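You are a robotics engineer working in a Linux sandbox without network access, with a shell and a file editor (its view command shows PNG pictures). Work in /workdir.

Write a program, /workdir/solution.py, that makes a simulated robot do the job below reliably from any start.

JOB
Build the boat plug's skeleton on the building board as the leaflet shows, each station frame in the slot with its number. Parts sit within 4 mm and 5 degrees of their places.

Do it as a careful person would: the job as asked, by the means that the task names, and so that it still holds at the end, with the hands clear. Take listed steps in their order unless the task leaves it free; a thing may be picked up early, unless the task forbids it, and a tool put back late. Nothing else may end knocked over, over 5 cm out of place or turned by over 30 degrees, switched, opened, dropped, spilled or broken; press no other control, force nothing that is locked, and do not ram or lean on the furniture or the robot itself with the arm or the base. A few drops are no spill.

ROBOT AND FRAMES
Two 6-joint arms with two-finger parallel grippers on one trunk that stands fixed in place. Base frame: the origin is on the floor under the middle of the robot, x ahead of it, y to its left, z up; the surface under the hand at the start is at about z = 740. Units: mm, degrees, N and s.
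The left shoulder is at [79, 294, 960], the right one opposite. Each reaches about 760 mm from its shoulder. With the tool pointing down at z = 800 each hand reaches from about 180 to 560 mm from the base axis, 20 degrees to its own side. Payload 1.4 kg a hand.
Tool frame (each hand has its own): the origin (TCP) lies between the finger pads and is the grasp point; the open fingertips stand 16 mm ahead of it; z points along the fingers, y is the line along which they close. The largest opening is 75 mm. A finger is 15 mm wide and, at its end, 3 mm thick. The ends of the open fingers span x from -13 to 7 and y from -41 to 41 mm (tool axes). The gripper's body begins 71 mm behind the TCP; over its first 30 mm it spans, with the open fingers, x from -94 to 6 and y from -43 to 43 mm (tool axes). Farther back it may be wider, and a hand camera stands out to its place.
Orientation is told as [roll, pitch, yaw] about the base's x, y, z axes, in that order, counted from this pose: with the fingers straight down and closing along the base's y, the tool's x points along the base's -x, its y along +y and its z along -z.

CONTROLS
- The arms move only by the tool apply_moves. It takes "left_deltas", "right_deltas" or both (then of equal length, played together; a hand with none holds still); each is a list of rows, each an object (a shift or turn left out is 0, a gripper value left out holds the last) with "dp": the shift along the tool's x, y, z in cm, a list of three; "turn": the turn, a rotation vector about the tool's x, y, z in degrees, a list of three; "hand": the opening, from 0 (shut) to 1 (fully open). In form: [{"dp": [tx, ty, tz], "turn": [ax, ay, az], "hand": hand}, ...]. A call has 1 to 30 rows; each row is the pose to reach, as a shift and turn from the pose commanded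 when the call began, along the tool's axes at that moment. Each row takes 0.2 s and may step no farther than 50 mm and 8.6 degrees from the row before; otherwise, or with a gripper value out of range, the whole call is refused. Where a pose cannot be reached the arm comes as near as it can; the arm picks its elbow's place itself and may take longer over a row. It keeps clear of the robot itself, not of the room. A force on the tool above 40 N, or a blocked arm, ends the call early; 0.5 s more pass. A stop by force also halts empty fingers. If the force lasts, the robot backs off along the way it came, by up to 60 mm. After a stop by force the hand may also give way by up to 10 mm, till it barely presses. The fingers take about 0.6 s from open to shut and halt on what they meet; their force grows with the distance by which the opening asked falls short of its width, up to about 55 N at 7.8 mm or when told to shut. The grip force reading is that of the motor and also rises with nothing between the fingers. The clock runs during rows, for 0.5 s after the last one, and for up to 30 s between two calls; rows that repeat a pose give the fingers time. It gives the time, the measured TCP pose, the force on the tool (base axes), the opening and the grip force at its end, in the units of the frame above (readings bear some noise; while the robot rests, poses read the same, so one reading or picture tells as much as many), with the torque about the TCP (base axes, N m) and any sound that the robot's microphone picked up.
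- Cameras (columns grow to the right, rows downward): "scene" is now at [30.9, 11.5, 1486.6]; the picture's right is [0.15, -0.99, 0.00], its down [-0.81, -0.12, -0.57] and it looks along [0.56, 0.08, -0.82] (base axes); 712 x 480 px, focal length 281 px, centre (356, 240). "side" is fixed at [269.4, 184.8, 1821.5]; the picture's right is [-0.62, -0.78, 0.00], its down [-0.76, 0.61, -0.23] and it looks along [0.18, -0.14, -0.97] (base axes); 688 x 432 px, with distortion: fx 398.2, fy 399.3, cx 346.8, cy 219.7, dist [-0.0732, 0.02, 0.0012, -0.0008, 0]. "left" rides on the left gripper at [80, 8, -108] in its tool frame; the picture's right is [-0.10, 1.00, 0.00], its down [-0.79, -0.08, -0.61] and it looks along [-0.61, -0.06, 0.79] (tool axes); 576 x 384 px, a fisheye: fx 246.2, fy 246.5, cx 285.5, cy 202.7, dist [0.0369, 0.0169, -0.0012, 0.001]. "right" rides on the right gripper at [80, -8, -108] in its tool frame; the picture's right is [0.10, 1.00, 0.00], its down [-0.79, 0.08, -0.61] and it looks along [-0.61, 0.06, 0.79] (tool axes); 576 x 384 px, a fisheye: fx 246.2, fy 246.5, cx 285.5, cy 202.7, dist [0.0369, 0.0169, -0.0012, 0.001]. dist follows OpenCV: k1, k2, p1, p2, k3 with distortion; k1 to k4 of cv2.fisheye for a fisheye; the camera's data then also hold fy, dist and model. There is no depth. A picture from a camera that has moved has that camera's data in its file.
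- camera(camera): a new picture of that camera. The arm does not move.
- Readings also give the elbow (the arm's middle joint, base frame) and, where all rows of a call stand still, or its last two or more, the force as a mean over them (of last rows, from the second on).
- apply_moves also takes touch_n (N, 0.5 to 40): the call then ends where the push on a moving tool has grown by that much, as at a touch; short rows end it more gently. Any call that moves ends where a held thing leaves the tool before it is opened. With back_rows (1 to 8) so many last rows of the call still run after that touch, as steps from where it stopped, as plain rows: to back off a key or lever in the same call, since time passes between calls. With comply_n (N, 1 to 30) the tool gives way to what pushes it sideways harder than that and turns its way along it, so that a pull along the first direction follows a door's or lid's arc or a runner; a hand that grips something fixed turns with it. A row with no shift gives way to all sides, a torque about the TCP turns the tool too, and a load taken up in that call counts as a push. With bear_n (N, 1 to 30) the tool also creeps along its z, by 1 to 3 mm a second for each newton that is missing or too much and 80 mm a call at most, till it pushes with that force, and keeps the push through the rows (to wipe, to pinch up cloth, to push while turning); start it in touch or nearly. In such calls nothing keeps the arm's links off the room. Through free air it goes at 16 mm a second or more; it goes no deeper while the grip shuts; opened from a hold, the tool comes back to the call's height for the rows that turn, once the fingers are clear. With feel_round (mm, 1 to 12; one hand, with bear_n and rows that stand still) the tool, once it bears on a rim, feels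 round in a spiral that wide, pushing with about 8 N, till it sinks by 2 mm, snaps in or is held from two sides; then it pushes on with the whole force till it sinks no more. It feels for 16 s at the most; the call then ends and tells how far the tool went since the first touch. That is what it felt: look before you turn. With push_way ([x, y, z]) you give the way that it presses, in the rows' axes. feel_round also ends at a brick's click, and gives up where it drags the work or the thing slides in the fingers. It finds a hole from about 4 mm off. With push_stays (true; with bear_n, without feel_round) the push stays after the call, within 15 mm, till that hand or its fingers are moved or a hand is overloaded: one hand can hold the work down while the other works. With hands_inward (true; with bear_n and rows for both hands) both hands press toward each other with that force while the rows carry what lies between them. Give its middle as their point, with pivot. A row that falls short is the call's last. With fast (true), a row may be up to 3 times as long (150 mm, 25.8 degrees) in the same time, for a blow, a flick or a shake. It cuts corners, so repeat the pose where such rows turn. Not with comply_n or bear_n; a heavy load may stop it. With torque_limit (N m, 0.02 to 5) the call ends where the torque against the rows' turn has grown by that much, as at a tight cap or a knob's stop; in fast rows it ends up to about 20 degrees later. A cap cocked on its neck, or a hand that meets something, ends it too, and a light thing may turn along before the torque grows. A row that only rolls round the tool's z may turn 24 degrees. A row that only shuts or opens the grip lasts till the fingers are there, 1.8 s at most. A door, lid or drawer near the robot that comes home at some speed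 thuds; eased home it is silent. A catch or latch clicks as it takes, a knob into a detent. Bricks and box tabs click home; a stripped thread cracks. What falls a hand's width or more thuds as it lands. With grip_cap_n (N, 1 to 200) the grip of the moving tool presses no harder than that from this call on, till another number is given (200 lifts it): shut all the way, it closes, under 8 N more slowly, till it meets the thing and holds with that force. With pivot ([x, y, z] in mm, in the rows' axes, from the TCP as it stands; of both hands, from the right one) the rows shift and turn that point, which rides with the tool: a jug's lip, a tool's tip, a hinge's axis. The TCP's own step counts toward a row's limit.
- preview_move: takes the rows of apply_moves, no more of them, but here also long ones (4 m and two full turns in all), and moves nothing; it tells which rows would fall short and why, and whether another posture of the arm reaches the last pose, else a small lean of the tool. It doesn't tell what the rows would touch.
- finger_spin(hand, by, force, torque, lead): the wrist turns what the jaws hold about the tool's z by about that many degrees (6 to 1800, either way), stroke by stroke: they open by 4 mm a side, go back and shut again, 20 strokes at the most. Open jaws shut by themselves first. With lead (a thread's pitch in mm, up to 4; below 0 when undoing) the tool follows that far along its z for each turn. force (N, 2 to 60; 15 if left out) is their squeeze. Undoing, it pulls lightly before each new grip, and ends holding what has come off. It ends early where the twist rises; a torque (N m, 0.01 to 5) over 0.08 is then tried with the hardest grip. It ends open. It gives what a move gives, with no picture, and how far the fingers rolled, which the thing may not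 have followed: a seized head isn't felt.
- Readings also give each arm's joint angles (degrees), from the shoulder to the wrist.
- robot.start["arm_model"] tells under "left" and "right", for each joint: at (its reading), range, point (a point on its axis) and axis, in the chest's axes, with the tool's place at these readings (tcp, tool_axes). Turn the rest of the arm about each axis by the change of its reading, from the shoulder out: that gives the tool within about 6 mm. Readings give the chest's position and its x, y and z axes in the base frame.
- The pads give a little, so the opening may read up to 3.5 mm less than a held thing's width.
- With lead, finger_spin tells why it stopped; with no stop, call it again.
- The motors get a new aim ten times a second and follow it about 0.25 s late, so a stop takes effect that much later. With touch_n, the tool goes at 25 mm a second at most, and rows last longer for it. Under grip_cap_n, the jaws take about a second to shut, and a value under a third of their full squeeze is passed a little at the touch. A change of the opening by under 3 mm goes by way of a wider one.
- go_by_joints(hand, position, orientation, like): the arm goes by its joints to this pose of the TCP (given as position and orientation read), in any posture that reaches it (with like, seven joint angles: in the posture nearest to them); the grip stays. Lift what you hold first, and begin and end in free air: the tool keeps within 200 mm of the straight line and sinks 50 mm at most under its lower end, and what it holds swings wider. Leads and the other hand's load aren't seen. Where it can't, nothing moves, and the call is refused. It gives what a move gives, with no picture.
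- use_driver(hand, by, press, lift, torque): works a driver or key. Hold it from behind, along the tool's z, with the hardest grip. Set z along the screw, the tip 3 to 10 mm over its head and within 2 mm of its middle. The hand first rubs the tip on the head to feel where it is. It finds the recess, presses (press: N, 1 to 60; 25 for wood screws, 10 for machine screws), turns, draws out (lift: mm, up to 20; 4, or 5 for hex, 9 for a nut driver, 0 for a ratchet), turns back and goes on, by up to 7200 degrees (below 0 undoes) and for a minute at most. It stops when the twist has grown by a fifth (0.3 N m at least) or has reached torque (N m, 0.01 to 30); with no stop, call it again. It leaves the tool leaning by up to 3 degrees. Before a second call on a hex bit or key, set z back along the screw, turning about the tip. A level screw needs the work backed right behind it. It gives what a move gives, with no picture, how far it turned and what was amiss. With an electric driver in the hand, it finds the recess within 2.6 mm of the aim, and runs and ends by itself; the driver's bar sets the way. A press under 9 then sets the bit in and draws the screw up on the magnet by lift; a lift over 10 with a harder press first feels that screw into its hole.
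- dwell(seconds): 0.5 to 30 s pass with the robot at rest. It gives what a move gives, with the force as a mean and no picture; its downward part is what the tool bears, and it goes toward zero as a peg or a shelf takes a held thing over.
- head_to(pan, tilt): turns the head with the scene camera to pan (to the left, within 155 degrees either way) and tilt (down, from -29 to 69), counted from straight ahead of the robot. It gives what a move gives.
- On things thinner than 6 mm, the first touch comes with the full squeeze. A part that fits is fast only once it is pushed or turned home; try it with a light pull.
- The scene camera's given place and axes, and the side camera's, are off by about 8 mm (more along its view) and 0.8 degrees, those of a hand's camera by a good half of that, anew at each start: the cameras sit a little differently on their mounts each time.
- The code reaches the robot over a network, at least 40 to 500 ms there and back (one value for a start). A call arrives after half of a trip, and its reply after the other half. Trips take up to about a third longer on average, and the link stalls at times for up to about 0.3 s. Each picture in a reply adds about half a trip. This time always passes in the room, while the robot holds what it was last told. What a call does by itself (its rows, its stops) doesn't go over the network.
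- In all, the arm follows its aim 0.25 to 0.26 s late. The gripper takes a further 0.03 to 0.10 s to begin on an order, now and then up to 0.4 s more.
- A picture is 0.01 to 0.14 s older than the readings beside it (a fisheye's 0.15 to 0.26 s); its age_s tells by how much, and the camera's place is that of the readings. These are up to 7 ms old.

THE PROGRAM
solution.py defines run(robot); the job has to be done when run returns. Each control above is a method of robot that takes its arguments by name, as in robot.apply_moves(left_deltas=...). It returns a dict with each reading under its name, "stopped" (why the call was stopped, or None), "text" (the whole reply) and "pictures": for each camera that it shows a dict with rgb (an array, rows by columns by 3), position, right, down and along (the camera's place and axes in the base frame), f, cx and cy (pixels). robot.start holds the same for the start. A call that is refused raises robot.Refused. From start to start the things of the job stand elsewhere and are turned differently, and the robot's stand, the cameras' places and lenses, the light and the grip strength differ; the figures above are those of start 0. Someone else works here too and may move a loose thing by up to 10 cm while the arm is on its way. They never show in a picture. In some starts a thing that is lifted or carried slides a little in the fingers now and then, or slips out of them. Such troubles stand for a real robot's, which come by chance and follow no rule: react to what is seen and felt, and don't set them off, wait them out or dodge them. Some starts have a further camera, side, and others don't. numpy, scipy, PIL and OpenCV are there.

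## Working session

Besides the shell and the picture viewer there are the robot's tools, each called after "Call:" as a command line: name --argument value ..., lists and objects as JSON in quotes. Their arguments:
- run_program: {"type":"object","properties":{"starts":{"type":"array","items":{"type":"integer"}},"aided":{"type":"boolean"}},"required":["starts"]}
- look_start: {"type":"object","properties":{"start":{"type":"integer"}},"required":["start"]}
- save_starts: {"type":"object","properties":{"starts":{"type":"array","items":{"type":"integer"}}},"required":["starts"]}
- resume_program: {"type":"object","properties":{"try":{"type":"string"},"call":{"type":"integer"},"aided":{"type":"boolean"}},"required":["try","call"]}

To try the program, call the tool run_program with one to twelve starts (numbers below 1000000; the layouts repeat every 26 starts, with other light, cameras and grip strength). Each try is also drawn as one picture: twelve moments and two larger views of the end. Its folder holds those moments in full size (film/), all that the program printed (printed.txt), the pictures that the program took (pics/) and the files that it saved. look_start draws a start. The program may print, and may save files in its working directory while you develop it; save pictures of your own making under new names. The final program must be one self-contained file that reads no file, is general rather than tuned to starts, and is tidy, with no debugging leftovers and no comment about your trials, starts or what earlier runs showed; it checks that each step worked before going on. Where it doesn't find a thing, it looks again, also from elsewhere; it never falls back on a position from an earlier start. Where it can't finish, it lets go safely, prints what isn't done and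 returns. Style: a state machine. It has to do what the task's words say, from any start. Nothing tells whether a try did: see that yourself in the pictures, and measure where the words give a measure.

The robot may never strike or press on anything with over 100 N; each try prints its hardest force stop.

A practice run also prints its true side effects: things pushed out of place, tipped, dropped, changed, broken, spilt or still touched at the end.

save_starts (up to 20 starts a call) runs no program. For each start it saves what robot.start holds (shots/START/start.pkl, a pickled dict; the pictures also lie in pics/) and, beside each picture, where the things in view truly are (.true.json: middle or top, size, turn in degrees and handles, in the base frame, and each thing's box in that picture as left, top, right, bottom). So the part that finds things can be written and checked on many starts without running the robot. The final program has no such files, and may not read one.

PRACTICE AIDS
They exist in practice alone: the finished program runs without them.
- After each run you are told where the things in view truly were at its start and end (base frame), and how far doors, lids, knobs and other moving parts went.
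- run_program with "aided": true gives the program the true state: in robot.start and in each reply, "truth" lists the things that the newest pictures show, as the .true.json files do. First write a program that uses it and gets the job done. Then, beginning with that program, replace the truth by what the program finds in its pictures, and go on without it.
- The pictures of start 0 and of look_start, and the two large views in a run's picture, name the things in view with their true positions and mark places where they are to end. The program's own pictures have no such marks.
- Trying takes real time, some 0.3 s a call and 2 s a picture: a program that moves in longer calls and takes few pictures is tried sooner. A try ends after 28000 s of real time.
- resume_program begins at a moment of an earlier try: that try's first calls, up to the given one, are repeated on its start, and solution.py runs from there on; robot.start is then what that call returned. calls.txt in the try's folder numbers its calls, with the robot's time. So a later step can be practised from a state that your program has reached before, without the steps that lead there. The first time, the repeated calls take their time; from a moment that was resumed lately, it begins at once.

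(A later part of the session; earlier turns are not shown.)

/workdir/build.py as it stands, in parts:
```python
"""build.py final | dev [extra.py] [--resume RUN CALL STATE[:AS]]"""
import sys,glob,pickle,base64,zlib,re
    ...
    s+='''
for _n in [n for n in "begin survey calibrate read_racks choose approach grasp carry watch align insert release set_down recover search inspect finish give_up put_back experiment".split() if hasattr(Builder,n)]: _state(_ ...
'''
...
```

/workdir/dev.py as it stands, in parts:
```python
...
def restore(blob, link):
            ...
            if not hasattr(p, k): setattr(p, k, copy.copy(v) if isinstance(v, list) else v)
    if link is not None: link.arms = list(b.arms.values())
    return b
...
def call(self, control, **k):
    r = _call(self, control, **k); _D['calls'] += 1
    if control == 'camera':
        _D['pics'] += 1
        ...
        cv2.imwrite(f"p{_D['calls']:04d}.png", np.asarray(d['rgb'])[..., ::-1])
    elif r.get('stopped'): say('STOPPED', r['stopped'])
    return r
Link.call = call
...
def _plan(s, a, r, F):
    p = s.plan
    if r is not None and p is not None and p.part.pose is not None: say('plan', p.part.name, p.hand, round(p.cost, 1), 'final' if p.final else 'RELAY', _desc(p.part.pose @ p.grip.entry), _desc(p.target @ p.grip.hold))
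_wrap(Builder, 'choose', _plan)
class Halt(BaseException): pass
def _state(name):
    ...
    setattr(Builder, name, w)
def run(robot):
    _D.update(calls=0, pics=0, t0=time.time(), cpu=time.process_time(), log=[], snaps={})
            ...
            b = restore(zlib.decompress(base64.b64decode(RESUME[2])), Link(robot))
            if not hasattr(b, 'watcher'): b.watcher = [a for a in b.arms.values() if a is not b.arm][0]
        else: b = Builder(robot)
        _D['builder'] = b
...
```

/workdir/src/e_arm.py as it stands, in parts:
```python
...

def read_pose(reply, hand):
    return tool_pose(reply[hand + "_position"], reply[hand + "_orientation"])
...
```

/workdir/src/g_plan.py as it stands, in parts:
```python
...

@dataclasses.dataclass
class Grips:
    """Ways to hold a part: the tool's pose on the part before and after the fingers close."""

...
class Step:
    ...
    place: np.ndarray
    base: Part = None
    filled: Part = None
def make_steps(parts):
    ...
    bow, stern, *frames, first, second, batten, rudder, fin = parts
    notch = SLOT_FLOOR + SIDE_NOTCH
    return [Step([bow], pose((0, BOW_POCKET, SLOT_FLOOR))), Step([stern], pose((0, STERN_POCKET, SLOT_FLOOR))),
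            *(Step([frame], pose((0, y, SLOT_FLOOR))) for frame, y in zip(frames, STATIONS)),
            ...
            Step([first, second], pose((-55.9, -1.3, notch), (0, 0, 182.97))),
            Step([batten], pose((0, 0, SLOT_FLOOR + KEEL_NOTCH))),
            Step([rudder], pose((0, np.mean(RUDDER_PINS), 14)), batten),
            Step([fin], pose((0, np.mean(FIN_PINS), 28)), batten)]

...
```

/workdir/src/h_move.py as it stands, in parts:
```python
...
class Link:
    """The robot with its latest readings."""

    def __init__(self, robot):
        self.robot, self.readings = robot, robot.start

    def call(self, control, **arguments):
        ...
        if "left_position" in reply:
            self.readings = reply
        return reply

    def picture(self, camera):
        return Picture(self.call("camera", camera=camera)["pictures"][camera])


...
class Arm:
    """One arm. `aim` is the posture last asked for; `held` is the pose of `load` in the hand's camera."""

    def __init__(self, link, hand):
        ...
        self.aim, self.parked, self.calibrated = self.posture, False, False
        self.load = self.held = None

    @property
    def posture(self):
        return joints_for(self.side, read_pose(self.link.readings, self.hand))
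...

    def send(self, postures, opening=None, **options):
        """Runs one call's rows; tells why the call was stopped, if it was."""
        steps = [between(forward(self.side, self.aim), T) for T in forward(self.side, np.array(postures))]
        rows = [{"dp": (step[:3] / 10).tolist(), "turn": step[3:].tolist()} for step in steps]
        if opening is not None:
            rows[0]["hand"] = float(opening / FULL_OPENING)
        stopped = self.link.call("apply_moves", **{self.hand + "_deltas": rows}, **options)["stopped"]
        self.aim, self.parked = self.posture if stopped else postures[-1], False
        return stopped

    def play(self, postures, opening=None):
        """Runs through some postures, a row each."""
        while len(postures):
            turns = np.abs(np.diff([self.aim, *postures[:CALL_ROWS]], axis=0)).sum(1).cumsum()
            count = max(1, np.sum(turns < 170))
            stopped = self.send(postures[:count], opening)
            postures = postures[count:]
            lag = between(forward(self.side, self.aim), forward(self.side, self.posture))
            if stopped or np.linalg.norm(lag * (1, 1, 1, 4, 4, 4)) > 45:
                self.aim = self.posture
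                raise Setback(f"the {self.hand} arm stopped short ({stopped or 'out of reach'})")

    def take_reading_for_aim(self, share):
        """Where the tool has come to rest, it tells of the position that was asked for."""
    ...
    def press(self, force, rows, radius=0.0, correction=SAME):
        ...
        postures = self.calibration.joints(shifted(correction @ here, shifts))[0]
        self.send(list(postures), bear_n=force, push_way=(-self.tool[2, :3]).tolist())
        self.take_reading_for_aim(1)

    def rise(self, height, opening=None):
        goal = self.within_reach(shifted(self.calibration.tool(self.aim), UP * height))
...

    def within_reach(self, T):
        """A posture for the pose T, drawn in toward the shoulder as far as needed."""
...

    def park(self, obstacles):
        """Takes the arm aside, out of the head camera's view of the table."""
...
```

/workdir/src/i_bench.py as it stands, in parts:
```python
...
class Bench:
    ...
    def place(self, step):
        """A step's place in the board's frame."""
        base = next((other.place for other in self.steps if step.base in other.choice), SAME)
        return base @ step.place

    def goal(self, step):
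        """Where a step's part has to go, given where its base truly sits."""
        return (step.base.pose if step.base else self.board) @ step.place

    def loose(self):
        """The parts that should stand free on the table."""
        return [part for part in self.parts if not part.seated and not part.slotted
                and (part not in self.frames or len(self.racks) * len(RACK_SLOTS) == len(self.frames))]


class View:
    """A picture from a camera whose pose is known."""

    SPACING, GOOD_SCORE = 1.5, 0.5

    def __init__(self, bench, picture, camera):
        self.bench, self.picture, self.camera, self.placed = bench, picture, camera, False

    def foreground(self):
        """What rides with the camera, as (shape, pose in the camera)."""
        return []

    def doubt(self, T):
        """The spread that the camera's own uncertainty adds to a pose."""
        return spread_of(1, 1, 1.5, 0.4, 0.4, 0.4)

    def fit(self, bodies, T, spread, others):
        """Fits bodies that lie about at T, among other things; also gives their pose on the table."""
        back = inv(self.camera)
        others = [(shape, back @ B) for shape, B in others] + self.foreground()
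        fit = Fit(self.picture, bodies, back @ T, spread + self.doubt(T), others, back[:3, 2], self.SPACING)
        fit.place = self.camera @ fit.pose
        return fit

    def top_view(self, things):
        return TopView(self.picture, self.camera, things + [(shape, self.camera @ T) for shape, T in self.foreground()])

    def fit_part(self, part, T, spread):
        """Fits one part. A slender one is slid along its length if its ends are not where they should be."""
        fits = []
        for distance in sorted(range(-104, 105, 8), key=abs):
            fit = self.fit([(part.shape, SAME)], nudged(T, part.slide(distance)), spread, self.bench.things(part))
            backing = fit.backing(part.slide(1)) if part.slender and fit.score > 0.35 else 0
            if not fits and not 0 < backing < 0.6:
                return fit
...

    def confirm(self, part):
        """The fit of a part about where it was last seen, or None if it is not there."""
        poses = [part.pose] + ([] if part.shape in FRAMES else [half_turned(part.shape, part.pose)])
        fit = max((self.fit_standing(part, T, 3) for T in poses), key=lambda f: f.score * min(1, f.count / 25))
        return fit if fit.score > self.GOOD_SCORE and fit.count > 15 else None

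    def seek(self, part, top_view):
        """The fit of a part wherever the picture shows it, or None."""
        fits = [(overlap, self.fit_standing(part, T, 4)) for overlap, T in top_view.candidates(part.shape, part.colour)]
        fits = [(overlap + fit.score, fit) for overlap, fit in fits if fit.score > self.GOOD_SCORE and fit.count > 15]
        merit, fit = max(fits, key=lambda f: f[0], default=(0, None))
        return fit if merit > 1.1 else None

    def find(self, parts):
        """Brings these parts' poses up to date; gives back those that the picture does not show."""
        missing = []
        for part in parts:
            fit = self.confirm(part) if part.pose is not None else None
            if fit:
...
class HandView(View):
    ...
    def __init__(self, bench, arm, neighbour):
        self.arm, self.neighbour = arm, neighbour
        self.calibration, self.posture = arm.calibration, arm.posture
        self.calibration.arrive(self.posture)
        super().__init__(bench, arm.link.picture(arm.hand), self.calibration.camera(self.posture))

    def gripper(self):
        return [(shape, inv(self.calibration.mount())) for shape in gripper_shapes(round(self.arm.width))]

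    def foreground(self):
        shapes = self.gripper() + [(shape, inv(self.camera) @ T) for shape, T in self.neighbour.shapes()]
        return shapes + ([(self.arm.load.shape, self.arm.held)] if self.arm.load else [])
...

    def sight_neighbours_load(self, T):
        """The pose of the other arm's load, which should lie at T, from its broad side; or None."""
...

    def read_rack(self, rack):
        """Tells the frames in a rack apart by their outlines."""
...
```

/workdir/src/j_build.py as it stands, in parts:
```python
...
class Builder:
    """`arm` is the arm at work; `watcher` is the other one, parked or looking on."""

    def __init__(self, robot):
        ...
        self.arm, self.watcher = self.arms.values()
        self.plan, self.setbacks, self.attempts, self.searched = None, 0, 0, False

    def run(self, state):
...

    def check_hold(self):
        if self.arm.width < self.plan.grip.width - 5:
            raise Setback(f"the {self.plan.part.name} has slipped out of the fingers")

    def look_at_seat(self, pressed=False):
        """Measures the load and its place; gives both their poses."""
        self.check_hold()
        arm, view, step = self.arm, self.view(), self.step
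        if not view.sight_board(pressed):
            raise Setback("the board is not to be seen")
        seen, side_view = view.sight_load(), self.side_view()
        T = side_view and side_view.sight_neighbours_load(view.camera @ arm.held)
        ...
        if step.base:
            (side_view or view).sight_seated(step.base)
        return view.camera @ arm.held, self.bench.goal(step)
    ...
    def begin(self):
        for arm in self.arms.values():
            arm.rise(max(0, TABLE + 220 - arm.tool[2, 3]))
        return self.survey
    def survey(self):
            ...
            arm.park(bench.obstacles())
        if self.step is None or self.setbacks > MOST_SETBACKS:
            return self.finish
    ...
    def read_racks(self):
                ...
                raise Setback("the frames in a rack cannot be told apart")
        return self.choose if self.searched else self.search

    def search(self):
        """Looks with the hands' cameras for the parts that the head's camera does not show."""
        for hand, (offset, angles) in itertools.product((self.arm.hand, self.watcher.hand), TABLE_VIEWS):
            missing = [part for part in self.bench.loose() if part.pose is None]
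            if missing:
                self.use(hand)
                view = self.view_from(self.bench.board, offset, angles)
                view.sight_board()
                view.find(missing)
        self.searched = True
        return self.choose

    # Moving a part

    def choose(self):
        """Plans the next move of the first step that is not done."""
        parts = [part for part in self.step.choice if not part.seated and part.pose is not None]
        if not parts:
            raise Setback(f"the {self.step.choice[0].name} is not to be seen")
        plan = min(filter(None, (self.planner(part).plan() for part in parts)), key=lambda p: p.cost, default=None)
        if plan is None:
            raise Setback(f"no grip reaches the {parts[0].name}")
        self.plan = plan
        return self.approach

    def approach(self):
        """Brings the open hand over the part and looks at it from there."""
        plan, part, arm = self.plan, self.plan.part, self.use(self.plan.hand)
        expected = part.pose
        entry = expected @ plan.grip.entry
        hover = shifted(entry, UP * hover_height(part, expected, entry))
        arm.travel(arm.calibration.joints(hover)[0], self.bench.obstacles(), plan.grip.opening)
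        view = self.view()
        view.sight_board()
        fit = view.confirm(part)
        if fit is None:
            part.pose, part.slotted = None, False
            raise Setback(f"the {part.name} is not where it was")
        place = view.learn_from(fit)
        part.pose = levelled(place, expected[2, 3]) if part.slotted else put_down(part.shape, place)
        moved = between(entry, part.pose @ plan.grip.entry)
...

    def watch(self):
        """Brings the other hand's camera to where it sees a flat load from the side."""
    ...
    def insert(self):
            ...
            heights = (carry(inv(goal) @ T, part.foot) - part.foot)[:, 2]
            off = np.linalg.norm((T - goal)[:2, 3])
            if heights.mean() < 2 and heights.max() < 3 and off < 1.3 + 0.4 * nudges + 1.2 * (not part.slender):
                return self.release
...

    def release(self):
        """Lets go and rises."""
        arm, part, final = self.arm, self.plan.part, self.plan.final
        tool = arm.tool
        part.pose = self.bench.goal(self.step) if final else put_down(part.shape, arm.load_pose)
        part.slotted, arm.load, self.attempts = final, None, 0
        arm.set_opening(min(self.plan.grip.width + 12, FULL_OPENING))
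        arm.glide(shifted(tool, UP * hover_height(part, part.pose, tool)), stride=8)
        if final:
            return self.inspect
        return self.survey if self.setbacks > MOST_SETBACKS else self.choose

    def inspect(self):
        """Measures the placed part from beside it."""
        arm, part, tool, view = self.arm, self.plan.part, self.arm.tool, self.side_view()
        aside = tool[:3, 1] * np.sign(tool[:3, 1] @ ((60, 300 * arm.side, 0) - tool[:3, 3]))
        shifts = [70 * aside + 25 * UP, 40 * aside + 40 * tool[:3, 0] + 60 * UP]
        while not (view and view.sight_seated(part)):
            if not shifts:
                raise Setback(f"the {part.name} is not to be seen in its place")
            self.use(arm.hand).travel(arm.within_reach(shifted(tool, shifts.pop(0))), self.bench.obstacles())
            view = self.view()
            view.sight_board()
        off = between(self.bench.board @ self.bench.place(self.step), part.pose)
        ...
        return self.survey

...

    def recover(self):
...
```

View /workdir/v/a.png

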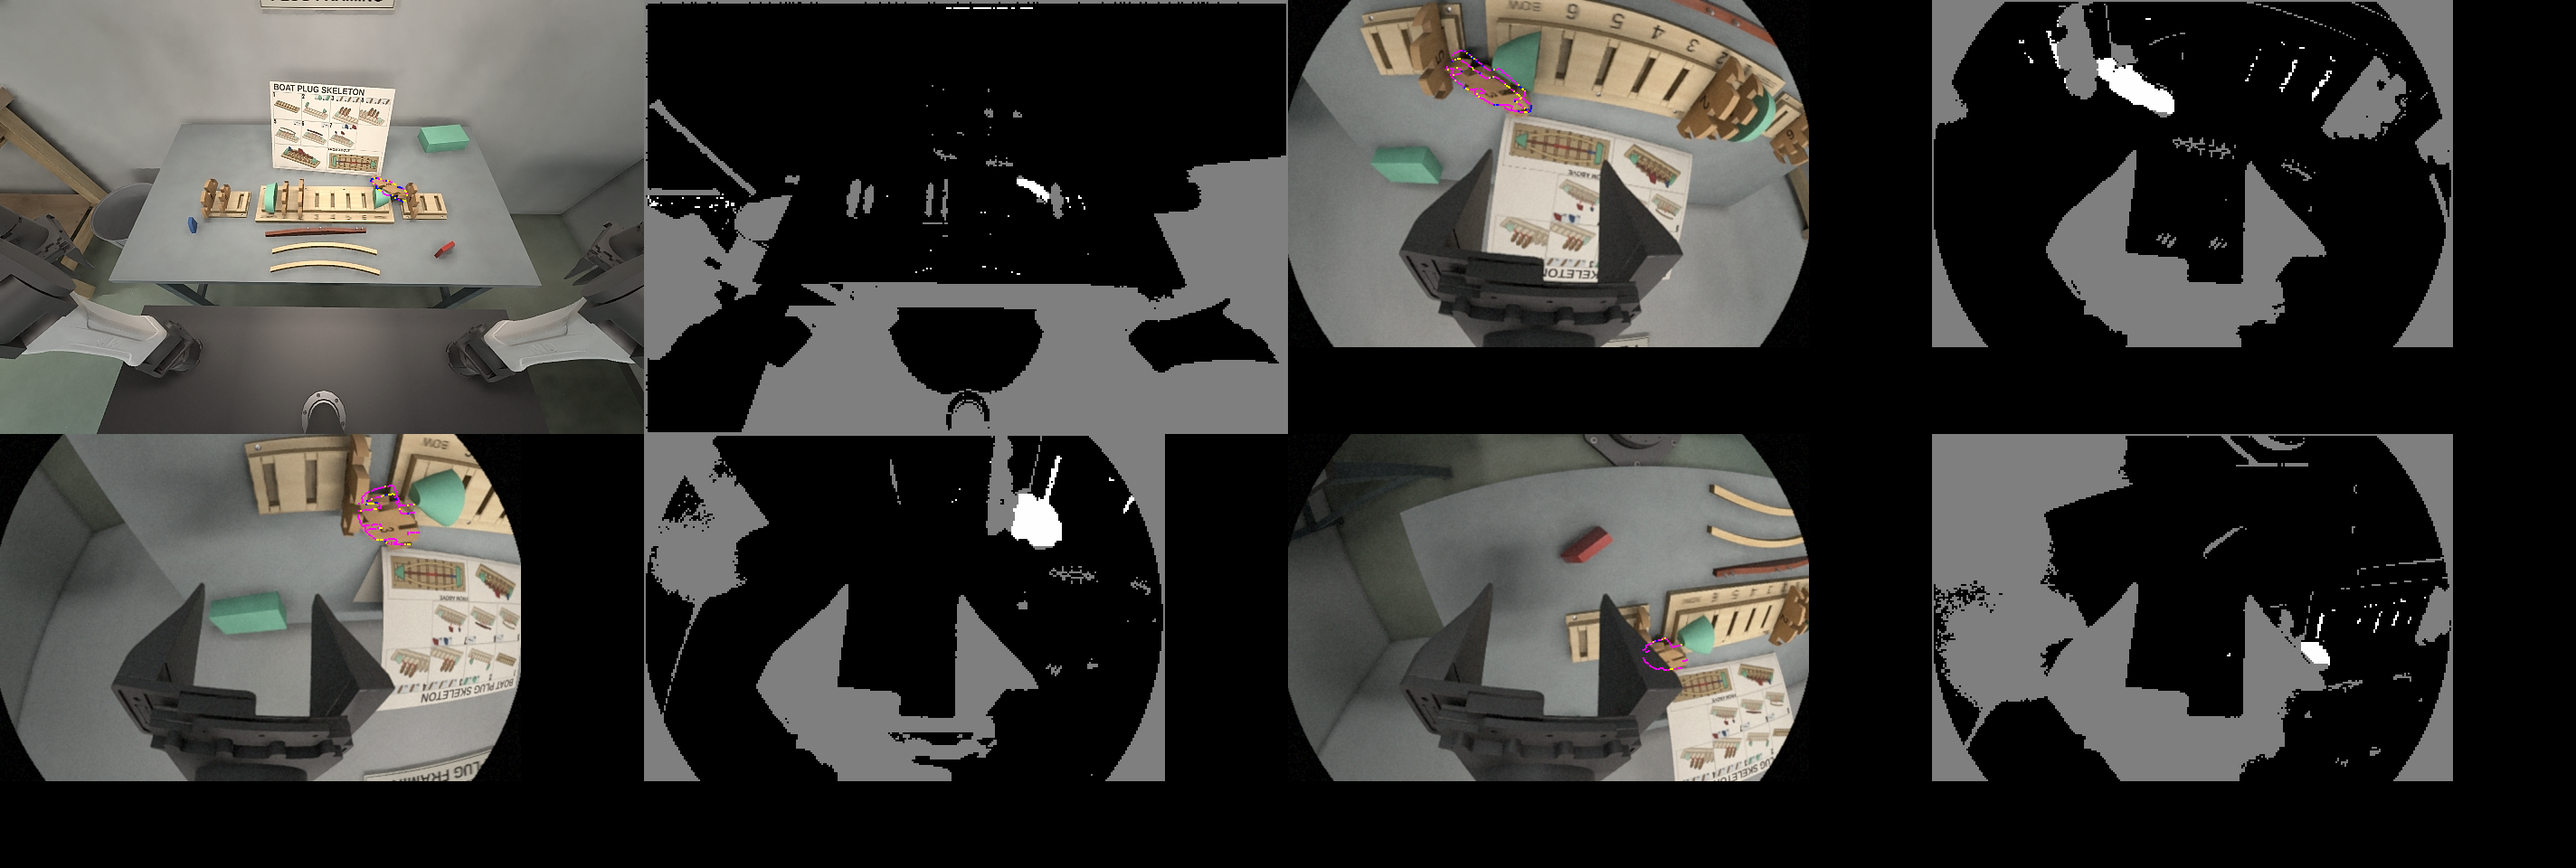

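```bash
cd /workdir && python3 - <<'E'
from ed import *
# ---- motion
sub('h','''        self.robot, self.readings = robot, robot.start
''','''        self.robot, self.readings, self.arms = robot, robot.start, []
''')
sub('h','''            self.readings = reply
        return reply''','''            self.readings = reply
        if reply.get("stopped"):
            for arm in self.arms:
                arm.aim, arm.parked = arm.posture, False
            raise Setback(reply["stopped"].split(";")[0])
        return reply''')
sub('h','''    """The robot with its latest readings."""''','''    """The robot with its latest readings. A call that is refused or stopped is a setback."""''')
sub('h','''        self.load = self.held = None

''','''        self.load = self.held = None
        link.arms.append(self)

''')
span('h','    def send(','    def take_reading','''    def send(self, postures, opening=None, **options):
        """Runs one call's rows."""
        steps = [between(forward(self.side, self.aim), T) for T in forward(self.side, np.array(postures))]
        rows = [{"dp": (step[:3] / 10).tolist(), "turn": step[3:].tolist()} for step in steps]
        if opening is not None:
            rows[0]["hand"] = float(opening / FULL_OPENING)
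        self.link.call("apply_moves", **{self.hand + "_deltas": rows}, **options)
        self.aim, self.parked = postures[-1], False

    def play(self, postures, opening=None):
        """Runs through some postures, a row each."""
        while len(postures):
            turns = np.abs(np.diff([self.aim, *postures[:CALL_ROWS]], axis=0)).sum(1).cumsum()
            count = max(1, np.sum(turns < 170))
            self.send(postures[:count], opening)
            postures = postures[count:]
            lag = between(forward(self.side, self.aim), forward(self.side, self.posture))
            if np.linalg.norm(lag * (1, 1, 1, 4, 4, 4)) > 45:
                self.aim = self.posture
                raise Setback(f"the {self.hand} arm fell short")

''')
sub('h','''        self.send(list(postures), bear_n''','''        if postures[:, 2].min() < PRESSING_ELBOW:
            raise Setback(f"the {self.hand} arm is too far stretched to press")
        self.send(list(postures), bear_n''')
span('h','    def rise(','    def within_reach','''    def shift(self, shift):
        goal = self.within_reach(shifted(self.calibration.tool(self.aim), shift))
        self.play(self.between_postures(self.aim, goal, 12))

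    def set_opening(self, opening):
        self.play([self.aim], min(opening, FULL_OPENING))

    def close_on(self, part, T, grip):
        """Goes on to a grip of the part at T, and takes it."""
        entry = T @ grip.entry
        self.settle(self.line(entry), size=1.4)
        self.set_opening(0)
        if not grip.width - 5 < self.width < grip.width + 3:
            raise Setback(f"the fingers missed the {part.name}")
        hold = nudged(grip.hold, between(entry, self.tool) * (1, 0, 1, 0, 1, 0))
        self.load, self.held, self.grip = part, inv(hold @ self.calibration.mount()), grip

    def let_go(self):
        self.load = None
        self.set_opening(min(self.grip.width + 12, self.grip.opening))

    def check_hold(self):
        """Notes a load that has slipped out as fallen; tells whether the hand holds one."""
        if self.load and self.width < self.grip.width - 5:
            self.load.pose, self.load.slotted, self.load.fallen = None, False, True
            self.load = None
        return self.load is not None

    def get_clear(self):
        """Lifts a load; or opens a little and draws back along the fingers."""
        if self.check_hold():
            self.shift(50 * UP)
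        elif np.abs(self.aim - park_posture(self.side)).max() > 10:
            self.set_opening(self.width + 10)
            self.shift(-60 * self.tool[:3, 2])

''')
sub('h','self.load = self.held = None','self.load = self.held = self.grip = None')
sub('h','''`held` is the pose of `load` in the hand's camera."""''','''`held` is the pose in its camera of `load`, taken by `grip`."""''')
span('h','    def park(',None,'''    def looks_at(self, point, obstacles, count=4):
        """Postures from which the camera sees a point from close by, each from another side."""
        angles = np.random.default_rng(0).uniform((-45, -50, -100), (45, 25, 100), (1500, 3))
        tools = tool_pose(np.zeros_like(angles), angles)
        cameras = tools @ self.calibration.mount()
        lines = cameras[:, :3, :3] @ unit(np.array([0, -0.35, 1]))
        tools = shifted(tools, point - 225 * lines - cameras[:, :3, 3])
        postures, margins = self.calibration.joints(tools)
        cloud = gripper_cloud(FULL_OPENING)[::3]
        room = np.minimum(obstacles.room(carry(tools, cloud)), body_room(carry(forward(self.side, postures), cloud)))
        usable = np.flatnonzero((margins > 8) & (room == len(GAPS)) & (lines[:, 2] < -0.7))
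        chosen = sorted(usable, key=lambda n: lines[n, 2])[:1]
        while 0 < len(chosen) < count:
            chosen.append(usable[(lines[usable] @ lines[chosen].T).max(1).argmin()])
        return sorted(postures[chosen], key=lambda q: q[5])

    def park(self, obstacles):
        if not self.parked:
            position, angles = park_pose(self.side)
            self.play(self.route(park_posture(self.side), obstacles, None))
            self.link.call("go_by_joints", hand=self.hand, position=position, orientation=angles)
            self.parked = True


''')
sub('e','''def read_pose(''','''def park_posture(side):
    return joints_for(side, tool_pose(*park_pose(side)))


def read_pose(''')
sub('g','''            parked = joints_for(calibration.side, tool_pose(*park_pose(calibration.side)))
            return np.linspace(parked, calibration''','''            return np.linspace(park_posture(calibration.side), calibration''')
# ---- bench
span('i','    def loose(self)','class View','''    def loose(self):
        """The parts that are neither in the skeleton nor in a rack."""
        return [part for part in self.parts if not part.seated and not part.slotted
                and (part not in self.frames or len(self.racks) * len(RACK_SLOTS) == len(self.frames))]

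    def in_place(self, step, part):
        off = between(self.board @ self.place(step), part.pose)
        return np.linalg.norm(off[:3]) < 3.2 and np.linalg.norm(off[3:]) < 4

    def seat(self, part):
        """Counts a part as seated if it sits in an open place of its own; tells whether it does."""
        for step in self.steps:
            if part in step.choice and not step.filled and self.in_place(step, part):
                step.filled, part.seated, part.slotted, part.fallen = part, True, False, False
                break
        return part.seated

    def covered(self, step):
        """Whether other parts rest on this step's."""
        beneath = not step.filled.slender and not step.base
        return any(other.base is step.filled or (beneath and other.filled.slender) for other in self.steps if other.filled)

    def likely_poses(self, part, views, around=None):
        """Where some views show the colour of a lost part: anywhere within reach, or around a point."""
        traces = [Traces(view, part.colour, self.things(part)) for view in views]
        low, high = np.c_[self.area + ((-30, -60), (70, 60)), (TABLE, TABLE + 150)]
        if around is not None:
            low, high = np.maximum(low, around - 60), np.minimum(high, around + 60)
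        return likely_poses(part.shape, traces, low, high)

    def pinpoint(self, part, views, guesses):
        """The pose, near one of the guesses or turned over from it, that best lays the part on the views; or None."""
        shape, others, tried, results = part.shape, self.things(part), [], []
        turn = 2.5 if part.slender else 5
        for T in [half_turned(shape, T, axis) for T in guesses for axis in (0 * UP, *np.eye(3))]:
            points = carry(T, shape.cloud(10))
            if len(tried) == 12 or any(tree.query(points)[0].max() < 6 for tree in tried):
                continue
            tried.append(cKDTree(carry(T, shape.cloud(3))))
            for size in (1, 0.5, 0.25):
                spread, scores = spread_at(spread_of(4, 4, 4, turn, 6, turn) * size ** 2, pose(-shape.middle)), []
                for view in views[::1 if size != 0.5 else -1]:
                    fit = view.fit([(shape, SAME)], T, spread, others)
                    if fit.score > 0.3:
                        T, spread = fit.place, np.linalg.inv((fit.stiffness + np.linalg.inv(fit.cov)) / 2)
                    scores.append((fit.score * fit.count, fit.count))
            found, count = np.sum(scores, 0)
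            results.append((found / (count + 30), T))
        score, T = max(results, key=lambda r: r[0], default=(0, None))
        return T if score > 0.4 else None


''')
span('i','    def confirm(','    def seek(','''    def confirm(self, part):
        """The fit of a part about where it was last seen, or None if it is not there."""
        if part.fallen:
            fits = [self.fit_part(part, part.pose, spread_at(spread_of(1, 1, 1, 1, 1, 1), pose(-part.shape.middle)))]
        else:
            fits = [self.fit_standing(part, part.pose, 3)]
            if part.shape not in FRAMES and not (part.slender and fits[0].score > self.GOOD_SCORE):
                fits.append(self.fit_standing(part, half_turned(part.shape, part.pose), 3))
        fit = max(fits, key=lambda f: f.score * min(1, f.count / 25))
        return fit if fit.score > self.GOOD_SCORE - 0.15 * part.fallen and fit.count > 15 else None

''')
sub('i','''        """Brings these parts' poses up to date; gives back those that the picture does not show."""
        missing = []
        for part in parts:
''','''        """Brings the poses of the standing ones of these parts up to date; gives back those not shown."""
        missing = []
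        for part in (part for part in parts if not part.fallen):
''')
sub('i','''        self.calibration, self.posture = arm.calibration, arm.posture
''','''        self.calibration, self.posture = arm.calibration, arm.posture
        self.width, self.beside = round(arm.width), neighbour.shapes()
''')
sub('i','gripper_shapes(round(self.arm.width))]','gripper_shapes(self.width)]')
sub('i','for shape, T in self.neighbour.shapes()]','for shape, T in self.beside]')
span('i','    def sight_neighbours_load','    def read_rack','''    def sight_neighbours_load(self, T, doubt=0.0):
        """The pose of the other arm's load, which should lie at T, give or take that arm's own doubt; or None."""
        arm = self.neighbour
        for shift, turn in ((3, 2.5), (8, 8)):
            fit = self.fit_part(arm.load, T, arm.slack(shift, turn) + doubt)
            if fit.score > 0.5:
                return fit.place
        return None

    def sight_seated(self, part, seat):
        """Measures where a part sits that has only the play of its seat; tells whether it is seen there."""
        guess = nudged(seat, between(seat, part.pose) * (0, part.slender, 0, 0, 0, 0))
        spread = spread_of(0.6, 1.5, 0.7, 0.3, 2, 0.3) if part.slender else spread_of(0.7, 1.5, 0.8, 1.5, 1.5, 1.5)
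        fit = self.fit([(part.shape, SAME)], guess, spread, self.bench.things(part))
        seen = fit.score > 0.45 and fit.count > 20
        if seen:
            part.pose = fit.place
        return seen

''')
sub('i','''        base = next((other.place for other in self.steps if step.base in other.choice), SAME)
        return base @ step.place
''','''        return step.base.place @ step.place if step.base else step.place
''')
sub('i','(step.base.pose if step.base else self.board)','(step.base.filled.pose if step.base else self.board)')
sub('i','other.base is step.filled or','other.base is step or')
sub('g','''    base: Part = None''','''    base: "Step" = None''')
sub('g','''@dataclasses.dataclass
class Step:
    """A place to fill with one of some parts. It is told in the frame of the board, or of `base`."""''','''@dataclasses.dataclass(eq=False)
class Step:
    """A place to fill with one of some parts. It is told in the frame of the board, or of the part in `base`."""''')
sub('g','''    notch = SLOT_FLOOR + SIDE_NOTCH
''','''    notch, keel = SLOT_FLOOR + SIDE_NOTCH, Step([batten], pose((0, 0, SLOT_FLOOR + KEEL_NOTCH)))
''')
sub('g','''            Step([batten], pose((0, 0, SLOT_FLOOR + KEEL_NOTCH))),
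            Step([rudder], pose((0, np.mean(RUDDER_PINS), 14)), batten),
            Step([fin], pose((0, np.mean(FIN_PINS), 28)), batten)]''','''            keel, Step([rudder], pose((0, np.mean(RUDDER_PINS), 14)), keel),
            Step([fin], pose((0, np.mean(FIN_PINS), 28)), keel)]''')
# ---- builder
j='j'
sub(j,'''        self.plan, self.setbacks, self.attempts, self.searched = None, 0, 0, False
''','''        self.plan, self.setbacks, self.attempts = None, 0, 0
        self.searched, self.reviewed, self.leads = False, True, []
''')
sub(j,'''    """`arm` is the arm at work; `watcher` is the other one, parked or looking on."""''','''    """`arm` is at work; `watcher` is the other arm. `leads` lists the parts that need a close look."""''')
span(j,'    def check_hold','    def look_at_seat','''    def check_hold(self):
        if not self.arm.check_hold():
            raise Setback(f"the {self.plan.part.name} has slipped out of the fingers")

    def replan(self, to_seat):
        """Plans anew for the load, as it is held."""
        arm = self.arm
        grip = dataclasses.replace(arm.grip, hold=arm.hold)
        return self.planner(arm.load).onward({arm.hand: (grip[None], np.zeros(1))}, to_seat)

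''')
sub(j,'(side_view or view).sight_seated(step.base)','(side_view or view).sight_seated(step.base.filled, self.bench.goal(step.base))')
sub(j,'arm.rise(max(0, TABLE + 220 - arm.tool[2, 3]))','arm.shift(UP * max(0, TABLE + 220 - arm.tool[2, 3]))')
sub(j,'if self.step is None or self.setbacks > MOST_SETBACKS:','if self.setbacks > MOST_SETBACKS:')
sub(j,'        return self.choose if self.searched else self.search\n','        return self.choose\n')
span(j,'    def search(self)','    def watch(self)','''    def search(self):
        """Looks with the hands' cameras for the parts that the head's camera does not show standing."""
        bench, views = self.bench, []
        for hand, (offset, angles) in itertools.product((self.arm.hand, self.watcher.hand), TABLE_VIEWS):
            missing = [part for part in bench.loose() if part.pose is None]
            if missing:
                views = views or [HeadView(bench, self.link)]
                self.use(hand)
                views.append(self.view_from(bench.board, offset, angles))
                views[-1].sight_board()
                views[-1].find(missing)
        for part in (part for part in bench.loose() if part.pose is None):
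            for part.pose in bench.likely_poses(part, views)[:1]:
                self.leads.append(part)
        self.searched = True
        return self.choose

    def examine(self):
        """Looks at a part from all sides, to learn how it lies."""
        bench, part, views = self.bench, self.leads.pop(0), []
        shape, middle = part.shape, carry(part.pose, part.shape.middle)
        arm = self.use("left" if middle[1] > 0 else "right")
        for posture in arm.looks_at(middle, bench.obstacles()):
            arm.travel(posture, bench.obstacles(), FULL_OPENING)
            views.append(self.view())
            views[-1].sight_board()
        part.pose = T = bench.pinpoint(part, views, [part.pose] + bench.likely_poses(part, views, middle)) if views else None
        part.fallen, part.misses = True, 0
        if T is None:
            raise Setback(f"the {part.name} is not to be made out")
        if shape is STRINGER and T[2, 2] < 0:
            part.pose = half_turned(shape, T, X_AXIS)
        if shape in FRAMES and T[:3, 0] @ bench.board[:3, 0] < 0:
            part.pose = half_turned(shape, T)
        standing = put_down(shape, part.pose)
        if not bench.seat(part) and np.abs(between(standing, part.pose)).max() < 4:
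            part.pose, part.fallen = standing, False
        return self.choose

    def review(self):
        """Looks over the skeleton, and reopens the steps whose parts do not seem to be in place."""
        bench = self.bench
        doubtful = [step for step in bench.steps if step.filled and not bench.covered(step)]
        for hand, (offset, angles) in itertools.product((self.arm.hand, self.watcher.hand), TABLE_VIEWS[::3]):
            if doubtful:
                self.use(hand)
                view = self.view_from(bench.board, offset, angles)
                view.sight_board()
                doubtful = [step for step in doubtful if not (view.sight_seated(step.filled, bench.goal(step))
                                                              and bench.in_place(step, step.filled))]
        for step in doubtful:
            self.leads.append(step.filled)
            step.filled.seated, step.filled = False, None
        self.reviewed = True
        return self.choose

    # Moving a part

    def choose(self):
        """Plans the next move of the first step that is not done, once it is known how things lie."""
        if self.leads:
            return self.examine
        if not self.searched:
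            return self.search
        if not self.reviewed:
            return self.review
        if self.step is None:
            return self.finish
        parts = [part for part in self.step.choice if not part.seated and part.pose is not None]
        if not parts:
            raise Setback(f"the {self.step.choice[0].name} is not to be seen")
        self.plan = cheapest(self.planner(part).plan() for part in parts)
        if self.plan is None:
            self.leads += parts
            raise Setback(f"no grip reaches the {parts[0].name}")
        return self.approach

    def approach(self):
        """Brings the open hand before the part and looks at it from there."""
        plan, part, arm = self.plan, self.plan.part, self.use(self.plan.hand)
        expected = part.pose
        entry = expected @ plan.grip.entry
        arm.travel(arm.calibration.joints(hovering(part, expected, entry))[0], self.bench.obstacles(), plan.grip.opening)
        view = self.view()
        view.sight_board()
        fit = view.confirm(part)
        if fit is None:
            part.pose, part.slotted, part.misses = None, False, part.misses + 1
            part.fallen |= part.misses > 1
            raise Setback(f"the {part.name} is not where it was")
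        place = view.learn_from(fit)
        part.pose = place if part.fallen else levelled(place, expected[2, 3]) if part.slotted else put_down(part.shape, place)
        moved = between(entry, part.pose @ plan.grip.entry)
        if np.linalg.norm(moved[:3]) > 10 or np.linalg.norm(moved[3:]) > (2 if part.slender and not part.fallen else 8):
            self.attempts += 1
            if self.attempts > MOST_ATTEMPTS:
                raise Setback(f"the {part.name} seems to lie elsewhere at each look")
            return self.choose
        return self.grasp

    def grasp(self):
        """Takes the part, lifts it clear and sees how it sits in the fingers."""
        part, grip, arm = self.plan.part, self.plan.grip, self.arm
        T = part.pose
        arm.glide(hovering(part, T, T @ grip.entry))
        arm.close_on(part, T, grip)
        part.pose, part.slotted, part.fallen, part.misses = None, False, False, 0
        arm.glide(shifted(arm.tool, UP * lift_height(part, T, T @ grip.entry)), stride=7)
        self.check_hold()
        self.view().sight_load()
        return self.carry

    def carry(self):
        plan, arm = self.plan, self.arm
        over = 0 if plan.next_grip else plan.part.depth + 12
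        posture, margin = arm.calibration.joints(shifted(plan.target, UP * over) @ arm.hold)
        if margin < 0:
            raise Setback(f"the {plan.part.name} cannot be carried there as it is held")
        arm.travel(posture, self.bench.obstacles())
        self.check_hold()
        self.attempts = 0
        return self.watch if plan.final else self.hand_over if plan.next_grip else self.set_down

    def hand_over(self):
        """The other hand takes the load, and the first lets go."""
        giver, taker, part, grip = self.arm, self.watcher, self.plan.part, self.plan.next_grip
        self.view().sight_load()
        T = giver.load_pose
        taker.travel(taker.calibration.joints(backed(T @ grip.entry, MEETING_GAP))[0], self.bench.obstacles(), grip.opening)
        for gap in (60, 45):
            T = HandView(self.bench, taker, giver).sight_neighbours_load(T, spread_of(3, 3, 3, 1, 1, 1))
            if T is None:
                raise Setback(f"the {part.name} is not to be seen in the other hand")
            taker.glide(backed(T @ grip.entry, gap))
        taker.close_on(part, T, grip)
        self.arm, self.watcher = taker, giver
        giver.let_go()
        giver.glide(backed(giver.tool, MEETING_GAP))
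        giver.park(self.bench.obstacles())
        self.check_hold()
        self.view().sight_load()
        plan = self.replan(True)
        if plan is None:
            raise Setback(f"the {part.name} cannot be brought anywhere as it is held")
        self.plan = plan
        return self.carry

''')
sub(j,'''            off = np.linalg.norm((T - goal)[:2, 3])
            if heights.mean() < 2 and heights.max() < 3 and off < 1.3 + 0.4 * nudges + 1.2 * (not part.slender):''','''            if heights.mean() < 3:
                goal = self.bench.board @ self.bench.place(self.step)
            off = np.linalg.norm((T - goal)[:2, 3]) - (0 if part.slender else 0.4 if self.step.base else 1.2)
            if heights.mean() < 2 and heights.max() < 3 and off < 1.3 + 0.4 * nudges:''')
span(j,'    def release(self)','def run(robot)','''    def release(self):
        """Lets go and draws back."""
        arm, part, final = self.arm, self.plan.part, self.plan.final
        tool, self.attempts = arm.tool, 0
        part.pose, part.slotted = self.bench.goal(self.step) if final else put_down(part.shape, arm.load_pose), final
        arm.let_go()
        arm.glide(hovering(part, part.pose, tool), stride=8)
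        if final:
            return self.inspect
        return self.survey if self.setbacks > MOST_SETBACKS else self.choose

    def inspect(self):
        """Measures the placed part from beside it."""
        arm, part, tool, view = self.arm, self.plan.part, self.arm.tool, self.side_view()
        aside = tool[:3, 1] * np.sign(tool[:3, 1] @ ((60, 300 * arm.side, 0) - tool[:3, 3]))
        shifts = [70 * aside + 25 * UP, 40 * aside + 40 * tool[:3, 0] + 60 * UP]
        while not (view and view.sight_seated(part, self.bench.goal(self.step)) and self.bench.seat(part)):
            if not shifts:
                part.slotted = False
                self.leads.append(part)
                break
            self.use(arm.hand).travel(arm.within_reach(shifted(tool, shifts.pop(0))), self.bench.obstacles())
            view = self.view()
            view.sight_board()
        self.reviewed = self.step is not None
        if not part.seated:
            raise Setback(f"the {part.name} does not seem to sit right")
        return self.survey

    # Setbacks, and the end

    def recover(self):
        """Gets the hands clear, the working one with its load if it still has one."""
        self.searched, self.reviewed, self.attempts = False, False, 0
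        if self.plan:
            self.plan.part.failed_entries += [grip.entry for grip in (self.plan.grip, self.plan.next_grip) if grip]
        for arm in (self.watcher, self.arm) if self.plan and self.plan.next_grip else (self.arm, self.watcher):
            arm.get_clear()
        self.watcher.park(self.bench.obstacles())
        if self.arm.load:
            return self.put_back
        self.plan = None
        return self.survey

    def put_back(self):
        """Finds free table for a load that did not get to its place."""
        plan = self.replan(False)
        if plan is None and not self.plan.final:
            raise Setback(f"there is no room to put the {self.plan.part.name} down")
        self.plan = plan or self.plan
        return self.carry

    def finish(self):
        """Takes the arms aside and tells how the job stands. A load that is still held is lowered and let go."""
        with contextlib.suppress(Setback):
            if self.arm.load:
                for _ in range(3):
                    self.arm.press(2, CALL_ROWS)
                self.arm.let_go()
                self.arm.get_clear()
            for arm in (self.watcher, self.arm):
                arm.park(self.bench.obstacles())
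        left = [step.choice[0].name for step in self.bench.steps if not step.filled]
        print(f"Not in place: {', '.join(left)}." if left else "The skeleton is built.")


''')
s=open('dev.py').read()
s=s.replace('''    r = _call(self, control, **k); _D['calls'] += 1
''','''    try: r = _call(self, control, **k)
    except Setback as e:
        _D['calls'] += 'refused' not in str(e); say('STOPPED', e); raise
    _D['calls'] += 1
''').replace('''    elif r.get('stopped'): say('STOPPED', r['stopped'])
''','')
s=s.replace("'final' if p.final else 'RELAY',","'final' if p.final else 'PASS ' + _desc(p.target @ p.next_grip.hold) if p.next_grip else 'RELAY',")
s=s.replace("if r is not None and p is not None and p.part.pose is not None: say(","if r == s.approach: say(")
s=s.replace('''class Halt(''','''def _replan(s, a, p, F):
    if p: say('replan', p.hand, round(p.cost, 1), 'final' if p.final else 'PASS' if p.next_grip else 'RELAY', _desc(p.target @ p.grip.hold))
_wrap(Builder, 'replan', _replan)
def _pin(s, a, r, F):
    tr = _D['log'][-1]['truth']
    say('PINPOINT', a[0].name, len(a[2]), len(F), 'best', np.sort(np.array([f[0] for f in F]).reshape(-1, 3, len(a[1]))[:, 2].mean(1))[::-1][:4], None if r is None else (carry(r, a[0].shape.middle), r[2, :3], _true_of(s, None, a[0], r, tr) if tr else ''))
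_wrap(Bench, 'pinpoint', _pin)
_wrap(Bench, 'likely_poses', lambda s, a, r, F: say('likely', a[0].name, len(r), [(carry(T, a[0].shape.middle), T[2, :3]) for T in r[:1]]))
class Halt(''')
s=s.replace('''            if not hasattr(b, 'watcher'): b.watcher = [a for a in b.arms.values() if a is not b.arm][0]
''','')
s=s.replace('''    if link is not None: link.arms''','''    for k, v in dict(leads=[], reviewed=True).items():
        if not hasattr(b, k): setattr(b, k, v)
    for st in b.bench.steps:
        if isinstance(st.base, Part): st.base = b.bench.steps[10]
    for a in b.arms.values():
        if not hasattr(a, 'grip'): a.grip = b.plan.grip if b.plan else None
    if link is not None: link.arms''')
open('dev.py','w').write(s)
sub('build.py','give_up put_back','examine review hand_over put_back')
E
cat > h2.py <<'E'
exec(open('rp.py').read())
run='019_start0'
V=[]
for c in map(int,sys.argv[1:]):
    b,v=view(run,c)
    if isinstance(v,HandView): v.sight_board()
    V.append(v)
bench=b.bench; part=bench.parts[4]; part.pose=None
t=time.time(); P=bench.likely_poses(part,V); print(time.time()-t,len(P),carry(P[0],part.shape.middle),P[0][2,:3])
T=bench.pinpoint(part,V,P); print(time.time()-t,carry(T,part.shape.middle),T[2,:3])
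ims=[]
for v in V:
    f=v.fit([(part.shape,SAME)],T,spread_of(*[.1]*6),bench.things(part)); print(f.score,f.count); ims.append(crop(v.picture,f,3))
tile(ims,4)
part.pose,part.fallen=T,True
t=time.time(); p=b.planner(part).plan(); print(time.time()-t)
def _desc(T):
    e = Rotation.from_matrix(T[:3, :3] @ DOWN).as_euler('xyz', degrees=True); return f'{T[:3, 3].round().astype(int)}{e.round().astype(int)}'
if p: print(p.cost,p.hand,p.final,p.grip.width,p.grip.opening,_desc(T@p.grip.hold),_desc(p.target@p.grip.hold),p.next_grip and _desc(p.target@p.next_grip.hold))
E
python3 h2.py 187 181 183 214
```

```text
3.296832323074341 16 [ 615.68 -236.26  756.65] [ 0.02 -0.96 -0.27]
9.58766222000122 [ 611.18 -236.01  768.8 ] [-0.21 -0.91  0.37]
0.7992687921390785 322
0.8940912476722089 144
0.8573527446293288 113
0.8557024710431136 37
0.2535722255706787
```

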